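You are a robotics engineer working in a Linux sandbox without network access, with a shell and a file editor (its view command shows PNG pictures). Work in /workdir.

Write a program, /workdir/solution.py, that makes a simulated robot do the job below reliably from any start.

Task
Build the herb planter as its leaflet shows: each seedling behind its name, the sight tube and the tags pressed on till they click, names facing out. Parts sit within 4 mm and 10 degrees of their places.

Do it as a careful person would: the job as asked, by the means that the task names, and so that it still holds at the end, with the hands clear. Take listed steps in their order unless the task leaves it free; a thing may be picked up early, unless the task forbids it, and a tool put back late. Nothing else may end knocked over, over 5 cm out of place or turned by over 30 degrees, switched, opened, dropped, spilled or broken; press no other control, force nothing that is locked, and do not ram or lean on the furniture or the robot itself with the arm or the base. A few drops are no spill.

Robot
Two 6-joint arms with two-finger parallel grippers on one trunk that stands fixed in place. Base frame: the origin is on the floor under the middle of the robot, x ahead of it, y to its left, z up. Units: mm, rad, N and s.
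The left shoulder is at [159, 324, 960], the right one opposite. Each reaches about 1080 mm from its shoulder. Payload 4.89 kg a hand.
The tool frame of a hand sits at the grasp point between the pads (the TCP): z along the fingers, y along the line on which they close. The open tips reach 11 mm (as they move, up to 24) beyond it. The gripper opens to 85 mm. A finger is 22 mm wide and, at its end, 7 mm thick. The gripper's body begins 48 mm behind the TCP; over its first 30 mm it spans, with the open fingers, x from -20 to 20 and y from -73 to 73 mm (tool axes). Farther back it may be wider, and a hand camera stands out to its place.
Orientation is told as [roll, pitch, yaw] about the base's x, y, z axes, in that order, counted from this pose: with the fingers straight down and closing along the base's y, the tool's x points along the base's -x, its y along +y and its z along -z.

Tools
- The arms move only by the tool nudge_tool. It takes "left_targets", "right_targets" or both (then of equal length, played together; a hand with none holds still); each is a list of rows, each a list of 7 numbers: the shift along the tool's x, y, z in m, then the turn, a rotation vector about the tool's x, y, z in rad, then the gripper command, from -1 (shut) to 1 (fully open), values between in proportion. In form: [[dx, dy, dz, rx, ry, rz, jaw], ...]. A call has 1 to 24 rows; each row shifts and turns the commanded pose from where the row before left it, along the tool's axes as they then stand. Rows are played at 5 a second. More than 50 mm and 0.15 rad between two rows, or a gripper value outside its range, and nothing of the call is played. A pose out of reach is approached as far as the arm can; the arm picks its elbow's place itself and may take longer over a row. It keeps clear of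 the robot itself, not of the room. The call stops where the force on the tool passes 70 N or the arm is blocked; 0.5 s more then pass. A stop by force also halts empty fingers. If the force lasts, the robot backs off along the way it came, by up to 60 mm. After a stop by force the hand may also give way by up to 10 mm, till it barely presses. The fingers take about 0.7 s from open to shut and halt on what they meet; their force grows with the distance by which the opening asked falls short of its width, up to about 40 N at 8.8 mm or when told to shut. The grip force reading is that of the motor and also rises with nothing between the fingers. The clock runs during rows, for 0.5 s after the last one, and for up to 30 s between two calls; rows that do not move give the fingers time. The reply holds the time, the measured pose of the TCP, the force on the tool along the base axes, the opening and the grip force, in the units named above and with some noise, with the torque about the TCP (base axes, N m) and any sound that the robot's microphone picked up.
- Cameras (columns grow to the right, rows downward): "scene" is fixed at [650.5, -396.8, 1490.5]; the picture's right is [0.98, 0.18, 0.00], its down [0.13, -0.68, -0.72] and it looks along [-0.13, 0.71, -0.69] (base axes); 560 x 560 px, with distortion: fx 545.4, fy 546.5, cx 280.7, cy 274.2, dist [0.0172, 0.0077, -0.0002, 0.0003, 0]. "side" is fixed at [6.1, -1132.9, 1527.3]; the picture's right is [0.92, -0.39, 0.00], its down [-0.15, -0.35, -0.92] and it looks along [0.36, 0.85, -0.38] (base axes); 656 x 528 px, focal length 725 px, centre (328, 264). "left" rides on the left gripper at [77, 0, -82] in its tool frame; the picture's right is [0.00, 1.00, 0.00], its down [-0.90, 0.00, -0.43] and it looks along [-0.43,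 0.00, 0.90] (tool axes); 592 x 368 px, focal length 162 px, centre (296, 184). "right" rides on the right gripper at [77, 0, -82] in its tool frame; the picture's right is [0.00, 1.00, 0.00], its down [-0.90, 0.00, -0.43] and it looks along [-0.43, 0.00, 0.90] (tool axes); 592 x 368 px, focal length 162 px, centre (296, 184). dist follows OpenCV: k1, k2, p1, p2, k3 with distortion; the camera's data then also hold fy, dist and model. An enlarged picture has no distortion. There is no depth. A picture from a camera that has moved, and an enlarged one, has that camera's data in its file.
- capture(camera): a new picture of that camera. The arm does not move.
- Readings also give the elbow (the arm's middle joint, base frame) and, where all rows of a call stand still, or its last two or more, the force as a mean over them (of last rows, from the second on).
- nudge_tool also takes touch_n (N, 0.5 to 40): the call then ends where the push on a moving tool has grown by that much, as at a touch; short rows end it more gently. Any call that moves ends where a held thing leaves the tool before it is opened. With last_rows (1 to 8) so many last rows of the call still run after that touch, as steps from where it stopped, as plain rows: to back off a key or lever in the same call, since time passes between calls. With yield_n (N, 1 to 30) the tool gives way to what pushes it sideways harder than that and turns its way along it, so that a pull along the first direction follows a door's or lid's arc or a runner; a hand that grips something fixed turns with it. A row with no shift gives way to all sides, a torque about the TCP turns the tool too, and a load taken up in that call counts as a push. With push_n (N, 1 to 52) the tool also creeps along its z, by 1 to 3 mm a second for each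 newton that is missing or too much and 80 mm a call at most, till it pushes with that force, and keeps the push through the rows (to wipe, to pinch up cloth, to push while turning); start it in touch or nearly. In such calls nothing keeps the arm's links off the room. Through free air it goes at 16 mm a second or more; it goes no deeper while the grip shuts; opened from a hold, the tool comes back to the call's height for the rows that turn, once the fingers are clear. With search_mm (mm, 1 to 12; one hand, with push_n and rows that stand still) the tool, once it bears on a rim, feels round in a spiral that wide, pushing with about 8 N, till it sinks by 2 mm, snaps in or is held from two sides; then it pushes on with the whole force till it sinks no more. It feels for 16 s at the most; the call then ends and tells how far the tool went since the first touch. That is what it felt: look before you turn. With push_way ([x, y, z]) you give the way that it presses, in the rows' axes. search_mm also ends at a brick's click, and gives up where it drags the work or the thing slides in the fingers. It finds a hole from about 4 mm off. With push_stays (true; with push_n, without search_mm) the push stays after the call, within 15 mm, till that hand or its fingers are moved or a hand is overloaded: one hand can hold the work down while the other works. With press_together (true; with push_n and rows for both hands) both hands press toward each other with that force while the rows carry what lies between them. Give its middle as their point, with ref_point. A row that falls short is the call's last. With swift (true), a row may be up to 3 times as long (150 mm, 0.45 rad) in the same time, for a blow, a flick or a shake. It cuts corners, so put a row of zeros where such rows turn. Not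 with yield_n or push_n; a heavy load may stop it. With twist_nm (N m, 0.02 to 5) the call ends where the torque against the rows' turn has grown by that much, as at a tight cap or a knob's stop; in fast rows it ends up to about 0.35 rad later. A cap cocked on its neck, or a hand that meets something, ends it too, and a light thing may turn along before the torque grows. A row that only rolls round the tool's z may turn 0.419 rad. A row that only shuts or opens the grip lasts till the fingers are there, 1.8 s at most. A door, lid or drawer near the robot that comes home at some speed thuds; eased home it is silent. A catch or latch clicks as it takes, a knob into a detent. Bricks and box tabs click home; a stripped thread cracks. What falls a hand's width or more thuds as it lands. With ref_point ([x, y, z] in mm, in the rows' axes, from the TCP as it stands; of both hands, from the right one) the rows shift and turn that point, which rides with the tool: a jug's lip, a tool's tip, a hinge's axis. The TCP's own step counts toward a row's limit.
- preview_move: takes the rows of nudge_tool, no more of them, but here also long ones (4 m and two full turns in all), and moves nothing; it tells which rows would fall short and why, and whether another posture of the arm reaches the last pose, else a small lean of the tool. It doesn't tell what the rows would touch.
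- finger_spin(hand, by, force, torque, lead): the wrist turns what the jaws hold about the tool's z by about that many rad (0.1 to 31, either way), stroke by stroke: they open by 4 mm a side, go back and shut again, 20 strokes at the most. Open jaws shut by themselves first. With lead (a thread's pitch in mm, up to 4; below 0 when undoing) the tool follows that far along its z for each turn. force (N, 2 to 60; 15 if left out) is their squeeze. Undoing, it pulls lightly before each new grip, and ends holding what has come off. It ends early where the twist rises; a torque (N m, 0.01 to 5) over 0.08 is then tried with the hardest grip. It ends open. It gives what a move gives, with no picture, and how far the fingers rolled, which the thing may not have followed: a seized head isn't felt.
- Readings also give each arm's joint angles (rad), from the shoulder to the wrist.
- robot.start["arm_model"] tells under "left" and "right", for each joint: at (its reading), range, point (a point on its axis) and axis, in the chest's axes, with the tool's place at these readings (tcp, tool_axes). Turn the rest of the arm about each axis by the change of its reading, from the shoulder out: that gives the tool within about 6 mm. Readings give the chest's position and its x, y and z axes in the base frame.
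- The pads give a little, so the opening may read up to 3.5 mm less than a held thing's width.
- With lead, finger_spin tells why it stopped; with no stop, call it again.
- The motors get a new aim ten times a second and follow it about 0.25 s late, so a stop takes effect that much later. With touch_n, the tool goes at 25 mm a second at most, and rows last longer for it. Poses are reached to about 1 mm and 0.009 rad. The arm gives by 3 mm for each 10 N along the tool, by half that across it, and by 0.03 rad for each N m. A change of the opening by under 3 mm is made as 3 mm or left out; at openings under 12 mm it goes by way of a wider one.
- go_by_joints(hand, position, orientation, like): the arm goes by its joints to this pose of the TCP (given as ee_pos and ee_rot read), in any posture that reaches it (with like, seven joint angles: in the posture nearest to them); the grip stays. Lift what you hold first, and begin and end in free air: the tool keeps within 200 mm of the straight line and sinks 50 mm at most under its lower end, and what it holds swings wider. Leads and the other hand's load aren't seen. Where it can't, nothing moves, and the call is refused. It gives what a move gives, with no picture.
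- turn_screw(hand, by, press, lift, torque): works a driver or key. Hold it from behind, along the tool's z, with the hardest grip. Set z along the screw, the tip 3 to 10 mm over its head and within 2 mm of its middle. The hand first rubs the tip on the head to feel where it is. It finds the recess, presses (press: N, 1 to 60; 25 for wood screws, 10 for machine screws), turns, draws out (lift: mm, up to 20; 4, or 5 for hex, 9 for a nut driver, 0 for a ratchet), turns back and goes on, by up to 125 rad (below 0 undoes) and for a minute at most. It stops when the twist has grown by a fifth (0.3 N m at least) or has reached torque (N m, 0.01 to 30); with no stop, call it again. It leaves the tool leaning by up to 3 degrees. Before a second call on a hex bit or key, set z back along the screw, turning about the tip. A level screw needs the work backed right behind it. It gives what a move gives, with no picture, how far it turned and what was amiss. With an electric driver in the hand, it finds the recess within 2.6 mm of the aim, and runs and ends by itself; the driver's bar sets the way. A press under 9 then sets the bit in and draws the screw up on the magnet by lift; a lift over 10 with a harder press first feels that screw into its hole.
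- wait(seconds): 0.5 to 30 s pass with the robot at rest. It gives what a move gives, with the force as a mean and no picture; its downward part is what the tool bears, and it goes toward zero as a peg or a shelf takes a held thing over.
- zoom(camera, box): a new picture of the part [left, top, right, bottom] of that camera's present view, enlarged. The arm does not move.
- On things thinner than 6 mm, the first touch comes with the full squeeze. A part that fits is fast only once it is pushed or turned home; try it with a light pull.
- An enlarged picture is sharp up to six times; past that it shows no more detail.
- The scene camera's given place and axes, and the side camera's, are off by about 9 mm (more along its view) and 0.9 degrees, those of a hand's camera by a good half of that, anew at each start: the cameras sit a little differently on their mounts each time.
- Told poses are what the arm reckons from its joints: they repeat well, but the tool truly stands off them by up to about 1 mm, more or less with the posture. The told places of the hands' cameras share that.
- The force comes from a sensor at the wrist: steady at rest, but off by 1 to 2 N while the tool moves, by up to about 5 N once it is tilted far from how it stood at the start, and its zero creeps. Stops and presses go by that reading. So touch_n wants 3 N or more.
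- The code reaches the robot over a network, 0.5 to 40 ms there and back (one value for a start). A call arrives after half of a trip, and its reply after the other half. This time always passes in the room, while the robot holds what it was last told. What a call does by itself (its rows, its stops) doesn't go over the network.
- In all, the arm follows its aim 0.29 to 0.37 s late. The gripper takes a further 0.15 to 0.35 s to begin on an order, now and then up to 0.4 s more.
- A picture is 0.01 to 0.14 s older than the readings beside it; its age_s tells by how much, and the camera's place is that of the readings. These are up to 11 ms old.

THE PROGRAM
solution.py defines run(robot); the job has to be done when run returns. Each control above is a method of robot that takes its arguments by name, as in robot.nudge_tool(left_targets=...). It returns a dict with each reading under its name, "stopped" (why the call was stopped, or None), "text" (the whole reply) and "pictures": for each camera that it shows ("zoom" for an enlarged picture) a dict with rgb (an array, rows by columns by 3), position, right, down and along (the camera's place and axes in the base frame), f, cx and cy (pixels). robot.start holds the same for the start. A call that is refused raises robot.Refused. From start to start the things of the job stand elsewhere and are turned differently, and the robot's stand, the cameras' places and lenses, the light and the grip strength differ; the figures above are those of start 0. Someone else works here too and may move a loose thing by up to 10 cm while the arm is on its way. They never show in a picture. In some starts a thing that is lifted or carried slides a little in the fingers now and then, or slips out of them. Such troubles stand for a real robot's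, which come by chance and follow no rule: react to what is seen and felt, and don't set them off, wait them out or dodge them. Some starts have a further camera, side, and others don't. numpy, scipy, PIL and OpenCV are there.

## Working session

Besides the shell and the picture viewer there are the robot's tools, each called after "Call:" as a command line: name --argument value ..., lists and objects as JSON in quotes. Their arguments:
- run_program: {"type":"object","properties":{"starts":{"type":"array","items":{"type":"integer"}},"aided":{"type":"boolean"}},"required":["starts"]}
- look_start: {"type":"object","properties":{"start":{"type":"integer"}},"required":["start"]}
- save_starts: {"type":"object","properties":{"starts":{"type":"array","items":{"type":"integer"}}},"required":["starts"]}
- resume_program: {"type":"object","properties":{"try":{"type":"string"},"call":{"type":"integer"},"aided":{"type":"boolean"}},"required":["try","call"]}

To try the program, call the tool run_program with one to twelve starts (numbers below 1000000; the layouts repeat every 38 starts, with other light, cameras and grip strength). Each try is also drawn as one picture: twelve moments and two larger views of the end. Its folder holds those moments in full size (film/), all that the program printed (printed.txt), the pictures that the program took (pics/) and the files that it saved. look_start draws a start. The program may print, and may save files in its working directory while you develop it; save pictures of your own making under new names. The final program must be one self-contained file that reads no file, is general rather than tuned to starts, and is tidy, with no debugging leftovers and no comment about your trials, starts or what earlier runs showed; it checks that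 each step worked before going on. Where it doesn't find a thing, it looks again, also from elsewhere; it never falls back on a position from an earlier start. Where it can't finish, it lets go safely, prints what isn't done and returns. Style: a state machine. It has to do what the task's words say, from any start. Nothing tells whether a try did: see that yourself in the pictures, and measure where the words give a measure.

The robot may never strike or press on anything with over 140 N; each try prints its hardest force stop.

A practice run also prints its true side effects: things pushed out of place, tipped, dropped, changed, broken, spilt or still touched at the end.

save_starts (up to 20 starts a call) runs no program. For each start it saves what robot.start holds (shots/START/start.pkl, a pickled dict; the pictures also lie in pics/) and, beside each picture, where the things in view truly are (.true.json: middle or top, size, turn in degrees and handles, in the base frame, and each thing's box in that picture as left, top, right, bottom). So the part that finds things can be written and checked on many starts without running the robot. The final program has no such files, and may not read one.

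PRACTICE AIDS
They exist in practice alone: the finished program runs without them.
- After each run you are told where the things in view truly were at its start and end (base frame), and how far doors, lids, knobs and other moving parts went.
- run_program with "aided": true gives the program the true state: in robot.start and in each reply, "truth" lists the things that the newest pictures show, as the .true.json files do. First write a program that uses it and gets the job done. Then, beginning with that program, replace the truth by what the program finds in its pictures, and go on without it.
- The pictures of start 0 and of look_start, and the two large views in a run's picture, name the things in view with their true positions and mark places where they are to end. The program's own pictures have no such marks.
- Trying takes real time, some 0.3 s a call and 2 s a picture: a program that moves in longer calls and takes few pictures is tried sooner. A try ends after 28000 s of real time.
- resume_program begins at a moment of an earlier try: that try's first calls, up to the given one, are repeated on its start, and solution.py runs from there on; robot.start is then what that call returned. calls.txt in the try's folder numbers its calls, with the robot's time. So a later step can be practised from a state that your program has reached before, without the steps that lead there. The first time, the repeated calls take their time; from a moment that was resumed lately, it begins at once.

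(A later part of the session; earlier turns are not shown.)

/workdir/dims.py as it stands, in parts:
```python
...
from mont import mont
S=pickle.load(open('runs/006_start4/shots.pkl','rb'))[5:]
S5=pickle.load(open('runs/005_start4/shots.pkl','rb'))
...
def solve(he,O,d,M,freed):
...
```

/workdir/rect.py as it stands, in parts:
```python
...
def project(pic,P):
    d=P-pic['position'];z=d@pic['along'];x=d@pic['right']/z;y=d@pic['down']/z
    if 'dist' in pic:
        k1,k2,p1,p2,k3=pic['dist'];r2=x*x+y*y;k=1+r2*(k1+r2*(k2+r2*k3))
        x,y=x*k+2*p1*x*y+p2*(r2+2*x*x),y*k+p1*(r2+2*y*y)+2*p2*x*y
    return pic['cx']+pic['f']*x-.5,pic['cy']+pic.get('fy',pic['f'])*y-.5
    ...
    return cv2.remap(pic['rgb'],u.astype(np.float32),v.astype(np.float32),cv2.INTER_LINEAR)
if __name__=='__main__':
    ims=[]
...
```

View /workdir/v/a.png

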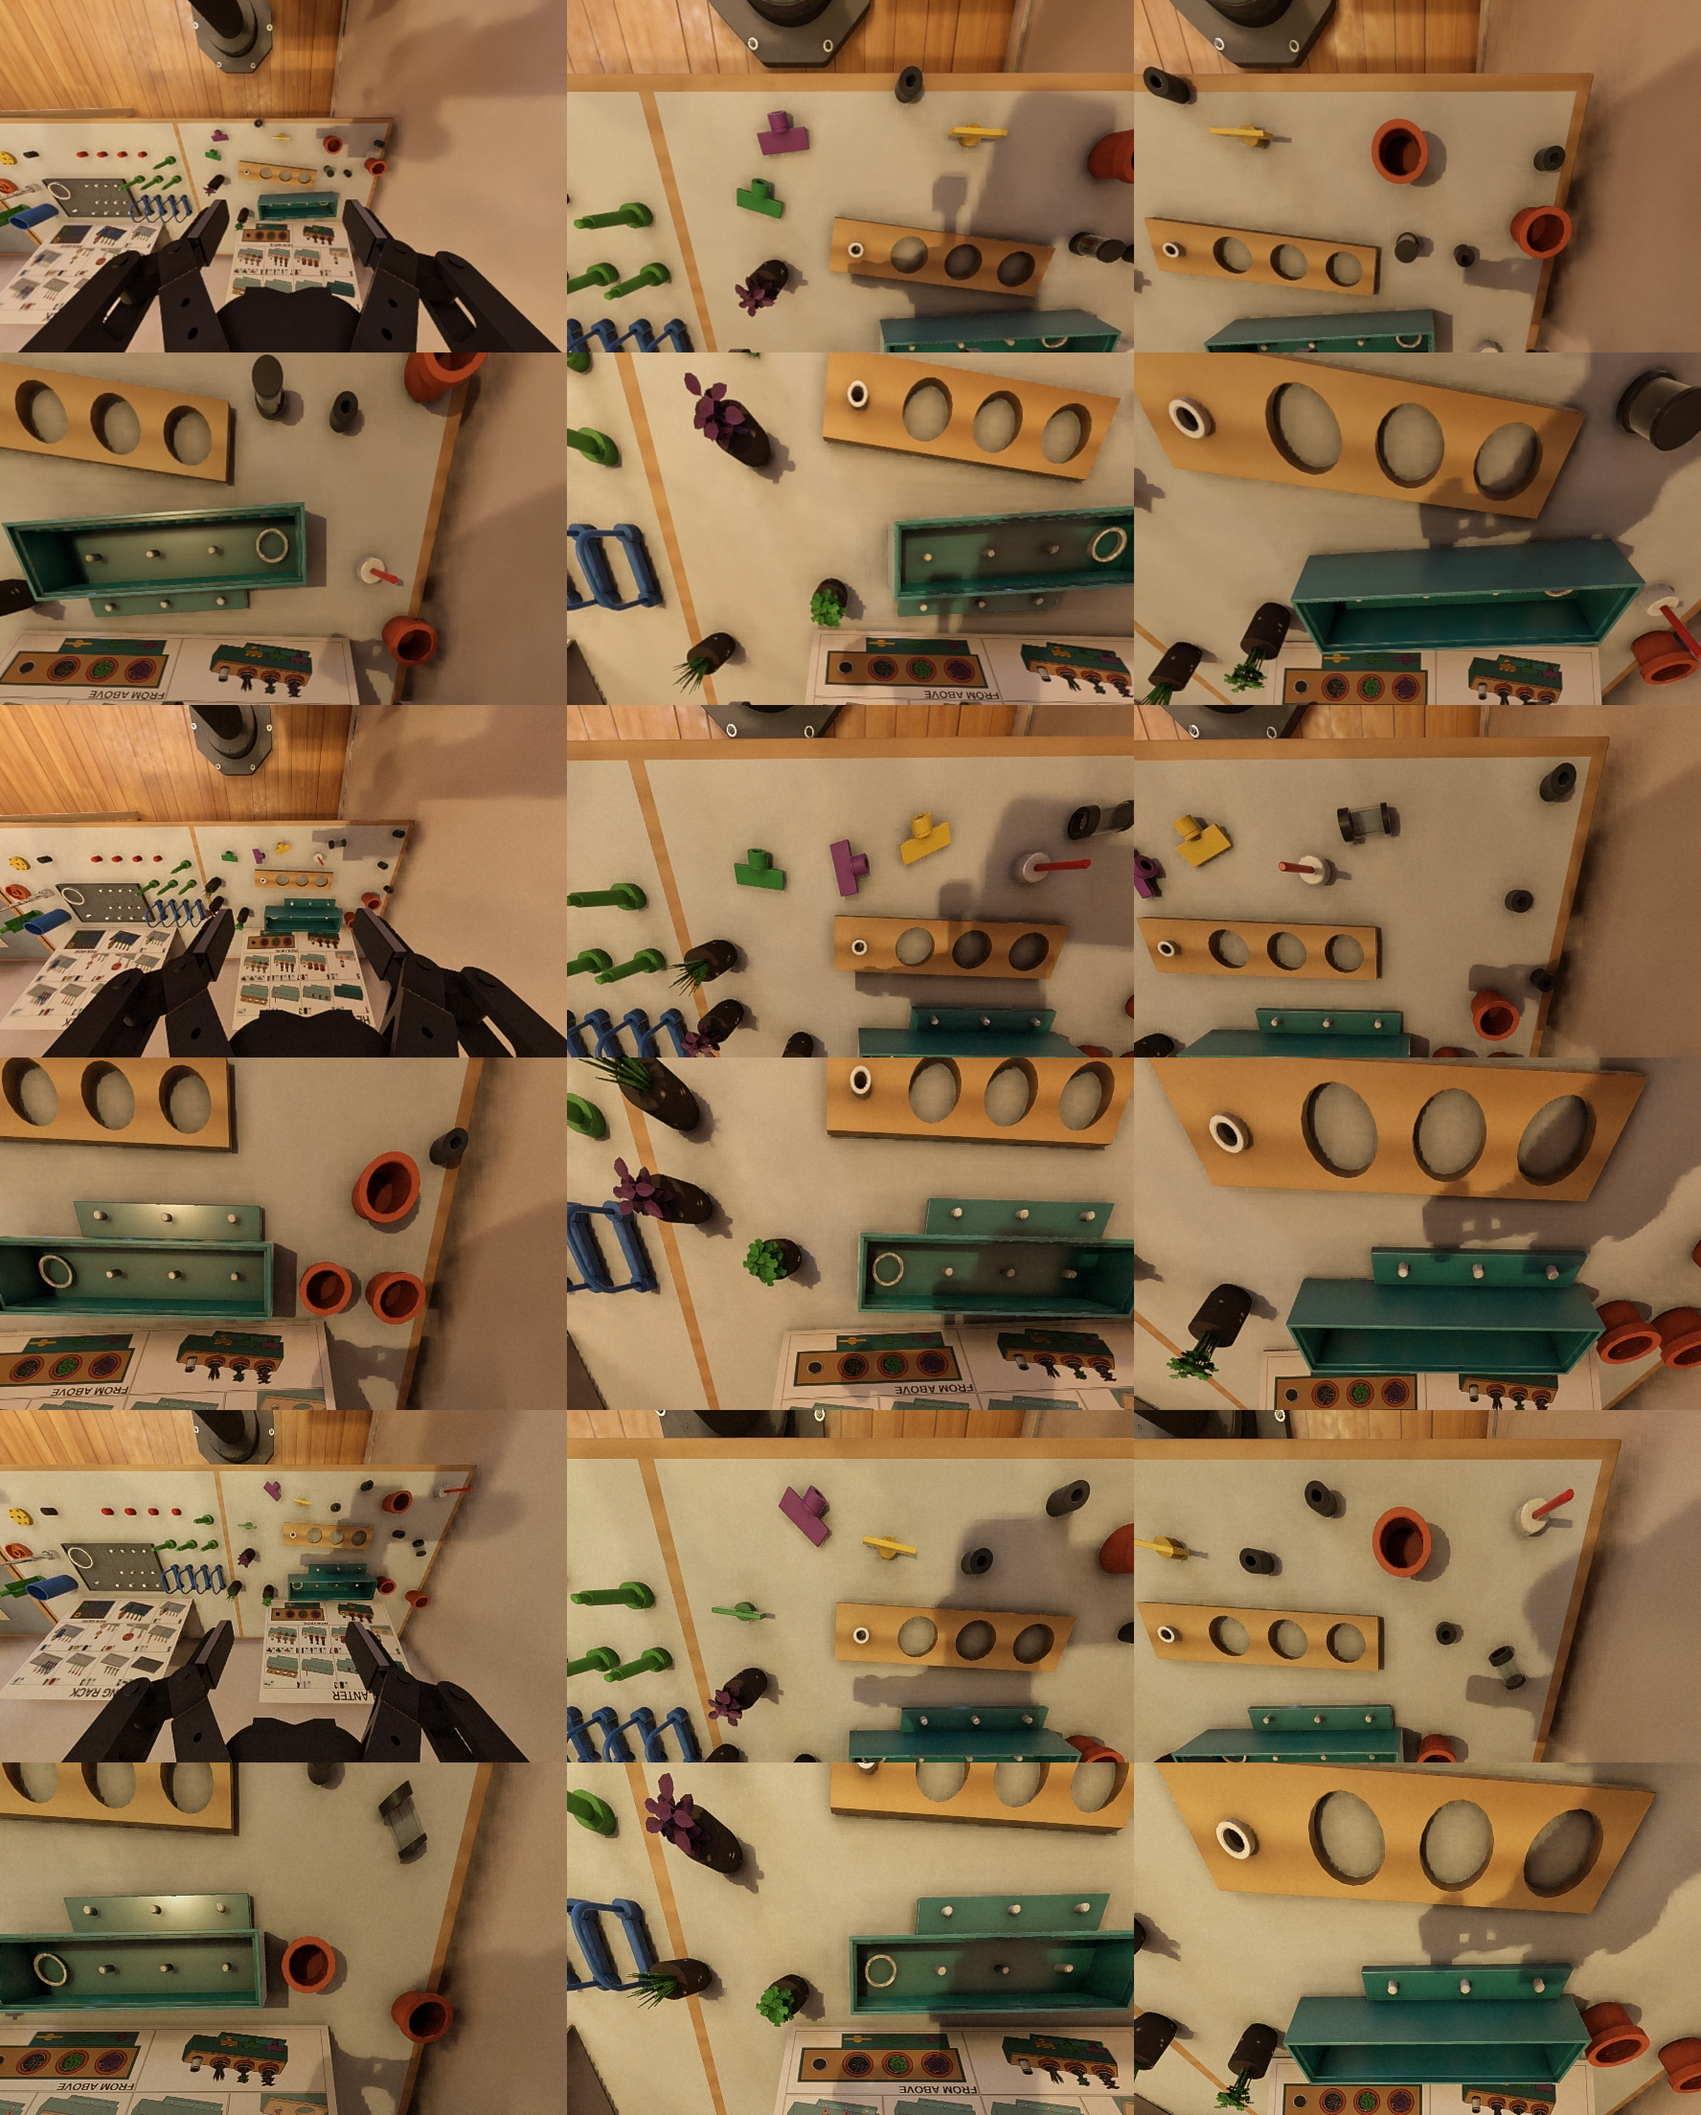

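```bash
cd /workdir; mkdir -p src; cat > src/a_geom.py <<'E'
import itertools

import cv2
import numpy as np
from scipy import ndimage
from scipy.spatial.transform import Rotation

# ------------------------------------------------------------------ geometry
# Lengths are in mm and angles in rad. A pose is a 4 x 4 matrix.

rad = np.radians


def shift(x=0.0, y=0.0, z=0.0):
    pose = np.eye(4)
    pose[:3, 3] = x, y, z
    return pose


def spin(x=0.0, y=0.0, z=0.0):
    """The pose that turns by the rotation vector (x, y, z)."""
    pose = np.eye(4)
    pose[:3, :3] = cv2.Rodrigues(np.array([x, y, z], float))[0]
    return pose


def inverse(pose):
    back = np.eye(4)
    back[:3, :3] = pose[:3, :3].T
    back[:3, 3] = -pose[:3, 3] @ pose[:3, :3]
    return back


def apply(pose, points):
    return np.asarray(points, float) @ pose[:3, :3].T + pose[:3, 3]


def heading(vector):
    return float(np.arctan2(vector[1], vector[0]))


def wrap(angle):
    return (angle + np.pi) % (2 * np.pi) - np.pi


def rotation_vector(pose):
    return Rotation.from_matrix(pose[:3, :3]).as_rotvec()


def angle_between(a, b):
    return float(np.arccos(np.clip(np.dot(a, b), -1, 1)))


def circle(radius, z, x=0.0, count=48):
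    a = np.linspace(0, 2 * np.pi, count, endpoint=False)
    return np.stack([x + radius * np.cos(a), radius * np.sin(a), np.full(count, float(z))], 1)


class Round:
    """A convex solid of revolution, given by the (radius, z) corners of its profile."""

    def __init__(self, colour, *profile, x=0.0):
        self.colour, self.x = colour, x
        self.vertices = np.vstack([circle(r, z, x) for r, z in profile])
        self.radius = max(r for r, _ in profile)
        self.low, self.high = profile[0][1], profile[-1][1]

    def distance(self, p):
        side = np.hypot(p[:, 0] - self.x, p[:, 1]) - self.radius
        end = np.maximum(self.low - p[:, 2], p[:, 2] - self.high)
        return np.minimum(np.maximum(side, end), 0) + np.hypot(np.maximum(side, 0), np.maximum(end, 0))


class Block:
    """A box, given by its ranges along x, y and z."""

    def __init__(self, colour, *ranges):
        self.colour = colour
        self.vertices = np.array(list(itertools.product(*ranges)), float)
        self.middle, self.half = np.mean(ranges, 1), np.ptp(ranges, axis=1) / 2

    def distance(self, p):
        d = np.abs(p - self.middle) - self.half
        return np.minimum(d.max(1), 0) + np.linalg.norm(np.maximum(d, 0), axis=1)


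E
cat > stats.py <<'E'
exec(open('src/a_geom.py').read())
import pickle,glob,json
SH=dict(
 trough=[Block('teal',(-134.7,134.7),(-34.7,34.7),(0,63.7)),Block('teal',(-122,66),(-67.8,-34.7),(0,8))],
 deck=[Block('wood',(-131,131),(-31,31),(0,13.3))],
 wick=[Round('dark',(10.9,0),(10.9,25))],
 pot=[Round('clay',(21,0),(22.4,39)),Round('clay',(26,39),(26,50))],
 float=[Round('white',(13,0),(13,20.3)),Round('red',(3.3,20),(3.3,85))],
 basil=[Round('soil',(15.5,0),(17.8,11),(17.8,55)),Round('basil',(10,65),(12,95))],
 coriander=[Round('soil',(15.5,0),(17.8,11),(17.8,55)),Round('cori',(9,80),(9,97))],
 chive=[Round('soil',(15.5,0),(17.8,11),(17.8,55)),Round('chive',(5,57),(6,85))],
 tube=[Round('cap',(13.4,0),(13.4,9.4)),Round('cap',(12.2,40.4),(12.2,45.8))])
for c in('purple','green','yellow'): SH[c]=[Round(c,(9.5,0),(9.5,14.3)),Block(c,(-24.6,24.6),(-2.3,2.3),(14.5,33.9))]
def kind_of(n):
    for k in SH:
        if k in n: return k
def true_pose(t):
    k=kind_of(t['name']);c=np.array(t['centre']);R=spin(z=rad(t['yaw']))
    if k=='trough': return k,shift(*c)@R@shift(0,16.5,-32)
    if t['tilt']>45:
        if k=='tube': return k,shift(*c)@R@spin(y=rad(t['tilt']))@shift(z=-23)
        return k,shift(*c)@R@spin(x=rad(t['tilt']))@shift(z=-17)
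    return k,shift(c[0],c[1],740)@R
def cam(p,he):
    T=np.eye(4);T[:3,:3]=np.stack([p['right'],p['down'],p['along']],1);T[:3,3]=p['position']
    return T@shift(*he[:3])@spin(*he[3:]/100)
def proj(p,C,P):
    q=apply(inverse(C),P);return np.stack([p['cx']+p['f']*q[:,0]/q[:,2],p['cy']+p['f']*q[:,1]/q[:,2]],1)-.5,q[:,2]
def calib(S,O):
    he=np.zeros(6)
    imgs=[cv2.GaussianBlur(s['pic']['rgb'].astype(np.float32),(0,0),.7) for s in S]
    for rng in(9,7,5,4,3,2,1.5,1.5):
        M=[]
        for s,img in zip(S,imgs):
            p=s['pic'];C=cam(p,he)
            for k,T in O:
                if k not in('deck','wick','pot','trough','purple','green'):continue
                V=apply(T,SH[k][-1 if k!='trough' else 0].vertices);uv,z=proj(p,C,V)
                if z.min()<30:continue
                i=cv2.convexHull(uv.astype(np.float32),returnPoints=False)[:,0];j=np.roll(i,-1);L=np.linalg.norm(uv[j]-uv[i],axis=1);cs=np.r_[0,np.cumsum(L)]
                a=np.arange(0,cs[-1],5);e=np.searchsorted(cs,a,'right')-1;t=((a-cs[e])/L[e])[:,None];P=V[i[e]]*(1-t)+V[j[e]]*t
                q,z=proj(p,C,P);tn=(uv[j[e]]-uv[i[e]])/L[e][:,None];n=np.stack([tn[:,1],-tn[:,0]],1)
                ok=(q>8).all(1)&(q<[584,360]).all(1)
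                if ok.sum()<3:continue
                q,n,P=q[ok],n[ok],P[ok];ts=np.arange(-rng-1,rng+1.01,.25);X=(q[:,None]+n[:,None]*ts[:,None]).astype(np.float32)
                pr=cv2.remap(img,X[...,0],X[...,1],cv2.INTER_LINEAR);g=np.linalg.norm(pr[:,8:]-pr[:,:-8],axis=2)
                M.append((p,P,q+n*ts[4:-4][g.argmax(1)][:,None],n))
        f=lambda h:np.concatenate([((proj(p,cam(p,h),P)[0]-m)*n).sum(1) for p,P,m,n in M])
        J=np.stack([(f(he+1e-3*e)-f(he))/1e-3 for e in np.eye(6)],1)
        for it in range(4):
            r=f(he);w=1/(1+(r/max(.5,np.median(abs(r))))**2);he=he-np.linalg.solve((J*w[:,None]).T@J,(J*w[:,None]).T@r)
    return he,np.median(abs(r))
if __name__=='__main__':
  out={};HE={}
  for d in sorted(glob.glob('runs/007_start*')):
    S=pickle.load(open(d+'/shots.pkl','rb'));TT={}
    for s in S:
        for t in s['truth']: TT[(t['name'],tuple(t['centre']))]=t
    O=[true_pose(t) for t in TT.values()]
    he,m=calib(S[1:],O);HE[d]=(he,O)
    px={}
    for s in S[1:]:
        p=s['pic'];C=cam(p,he);lab=np.zeros((368,592),np.uint8);names=['none'];items=[]
        for k,T in O:
            for pc in SH[k]:
                uv,z=proj(p,C,apply(T,pc.vertices))
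                if z.min()>20: items.append((np.linalg.norm(apply(T,pc.vertices.mean(0))-C[:3,3]),pc.colour,uv,k,T))
        for _,c,uv,k,T in sorted(items,key=lambda i:-i[0]):
            if c not in names:names.append(c)
            cv2.fillConvexPoly(lab,cv2.convexHull(np.round(uv).astype(np.int32)),names.index(c))
            if k=='deck':
                for x,r in((-94,23),(-28,23),(38,23),(102,14)): cv2.fillConvexPoly(lab,np.round(proj(p,C,apply(T,circle(r,13,x)))[0]).astype(np.int32),99)
        dk=[T for k,T in O if k=='deck'][0][:3,3]
        tb=np.zeros_like(lab);uv,z=proj(p,C,np.array([[dk[0]+a,dk[1]+b,740] for a,b in((-100,-230),(-100,220),(170,220),(170,-230))]))
        cv2.fillConvexPoly(tb,np.round(uv).astype(np.int32),1)
        for i,c in enumerate(names):
            m_=cv2.erode((lab==i).astype(np.uint8),np.ones((3,3) if c=='red' else(9,9) if c=='none' else(5,5),np.uint8))>0
            if c=='none': m_&=tb>0
            px.setdefault(c,[]).append(cv2.GaussianBlur(p['rgb'],(0,0),.8)[m_])
    px={c:np.concatenate(v) for c,v in px.items()};out[d]=px
    print(d[9:],he.round(1),round(m,2),np.percentile(px['none'],70,axis=0))
  pickle.dump((out,HE),open('stats.pkl','wb'))
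E
python3 stats.py; python3 -c "import matplotlib, sklearn"
```

```text
start0 [-1.4  6.4  2.1  1.  -0.5 -0.2] 0.74 [181. 152. 113.]
start1 [ 2.2 -0.5 -6.8  0.7 -1.2 -0.5] 0.51 [169. 152. 111.]
start10 [-2.8 -0.7  0.4  0.3 -0.4 -1.1] 0.68 [169. 152. 118.]
start14 [ 0.9 -0.5  1.5  0.4 -0.  -0.5] 0.75 [172. 147. 113.]
start15 [ 3.  -5.6 -6.8 -0.  -0.2  0.7] 0.5 [212. 186. 133.]
start18 [-7.6  3.6  7.4 -0.1 -0.4  0.7] 0.75 [178. 148. 109.]
start21 [-2.1  3.2 -1.1 -1.6  0.4 -0.4] 0.51 [180. 158. 116.]
start23 [-2.7  2.7  4.6 -0.2 -0.6 -0.3] 0.76 [194. 172. 128.]
start27 [-4.2 -3.6  0.8 -1.3 -0.7 -0.6] 0.5 [182. 159. 116.]
start31 [-1.1  0.9  4.   1.  -0.2 -0.4] 0.51 [180. 165. 124.]
start5 [ 4.  -1.2 -3.3  1.   0.6  0.2] 0.5 [156. 134.  95.]
start7 [ 1.   3.3  3.  -0.3 -0.3  0.1] 0.51 [152. 131.  89.]Traceback (most recent call last):
  File "<string>", line 1, in <module>
    import matplotlib, sklearn
ModuleNotFoundError: No module named 'matplotlib'
```

```bash
cd /workdir; cat > plotc.py <<'E'
import pickle,numpy as np,cv2
out,HE=pickle.load(open('stats.pkl','rb'))
col=dict(none=(150,150,150),teal=(160,160,0),wood=(0,140,255),dark=(255,255,255),cap=(255,200,200),clay=(40,60,200),white=(200,255,255),red=(0,0,255),soil=(20,70,110),basil=(120,0,120),cori=(100,255,150),chive=(0,110,0),purple=(255,0,255),green=(0,255,0),yellow=(0,255,255))
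ims=[np.zeros((640,640,3),np.uint8) for _ in range(3)]
rng=np.random.default_rng(0);F={}
for d,px in out.items():
    w=np.percentile(px['none'],70,axis=0)
    for c,v in px.items():
        if len(v)==0:continue
        v=v[rng.integers(0,len(v),2500 if c in('none','teal') else 500)]/w+0.04
        L=np.log(v);F.setdefault(c,[]).append(np.stack([L[:,0]-L[:,1],L[:,2]-L[:,1],np.log(v.mean(1))],1))
for c in col:
    f=np.concatenate(F[c]);print(c,*[np.percentile(f[:,i],[2,16,50,84,98]).round(2) for i in range(3)])
    for im,(i,j) in zip(ims,((0,1),(0,2),(1,2))):
        u=np.clip(320+f[:,i]*190,0,639).astype(int);v=np.clip((320 if j==1 else 120)-f[:,j]*190,0,639).astype(int);im[v,u]=col[c]
cv2.imwrite('v/a.png',np.hstack(ims))
E
python3 plotc.py
```

```text
none [-0.02 -0.01  0.01  0.05  0.1 ] [-0.1  -0.04  0.    0.04  0.12] [-0.72 -0.36 -0.03  0.09  0.16]
teal [-1.07 -0.88 -0.42 -0.15  0.01] [-0.23 -0.13 -0.03  0.13  0.29] [-2.21 -1.47 -0.93 -0.54 -0.05]
wood [0.13 0.16 0.2  0.26 0.33] [-0.54 -0.47 -0.41 -0.36 -0.3 ] [-0.96 -0.48 -0.22 -0.12 -0.05]
dark [0.03 0.09 0.12 0.17 0.25] [-0.34 -0.2  -0.11 -0.01  0.21] [-2.83 -1.94 -1.52 -1.19 -0.93]
cap [-0.    0.1   0.15  0.2   0.27] [-0.35 -0.21 -0.12 -0.03  0.22] [-2.16 -1.75 -1.49 -1.19 -0.63]
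clay [0.63 0.72 0.83 0.96 1.14] [-0.72 -0.54 -0.45 -0.34 -0.08] [-2.57 -1.75 -1.14 -0.68 -0.53]
white [0.   0.02 0.06 0.09 0.13] [-0.16 -0.1  -0.03  0.04  0.14] [-1.15 -0.59 -0.21  0.05  0.17]
red [0.19 0.62 1.   1.24 1.37] [-0.39 -0.24 -0.15 -0.07  0.1 ] [-1.47 -1.11 -0.89 -0.65 -0.27]
soil [-0.35  0.14  0.22  0.27  0.34] [-0.78 -0.35 -0.21 -0.07  0.1 ] [-2.27 -2.02 -1.82 -1.45 -1.06]
basil [-0.01  0.31  0.51  0.62  0.78] [-0.17  0.08  0.33  0.46  0.63] [-2.59 -1.92 -1.08 -0.71  0.07]
cori [-0.74 -0.62 -0.53 -0.36 -0.03] [-1.33 -1.06 -0.87 -0.63 -0.1 ] [-2.62 -1.88 -1.11 -0.76 -0.46]
chive [-0.6  -0.48 -0.39 -0.08  0.05] [-1.23 -0.99 -0.77 -0.34  0.  ] [-2.34 -1.92 -1.43 -0.88 -0.08]
purple [0.26 0.37 0.5  0.6  0.71] [0.11 0.28 0.44 0.55 0.65] [-1.45 -0.99 -0.51 -0.35 -0.2 ]
green [-0.72 -0.65 -0.48 -0.31 -0.16] [-0.83 -0.71 -0.59 -0.45 -0.27] [-1.71 -1.21 -0.71 -0.5  -0.34]
yellow [0.08 0.12 0.16 0.23 0.29] [-1.26 -1.04 -0.93 -0.74 -0.58] [-0.97 -0.6  -0.24 -0.11 -0.04]
```

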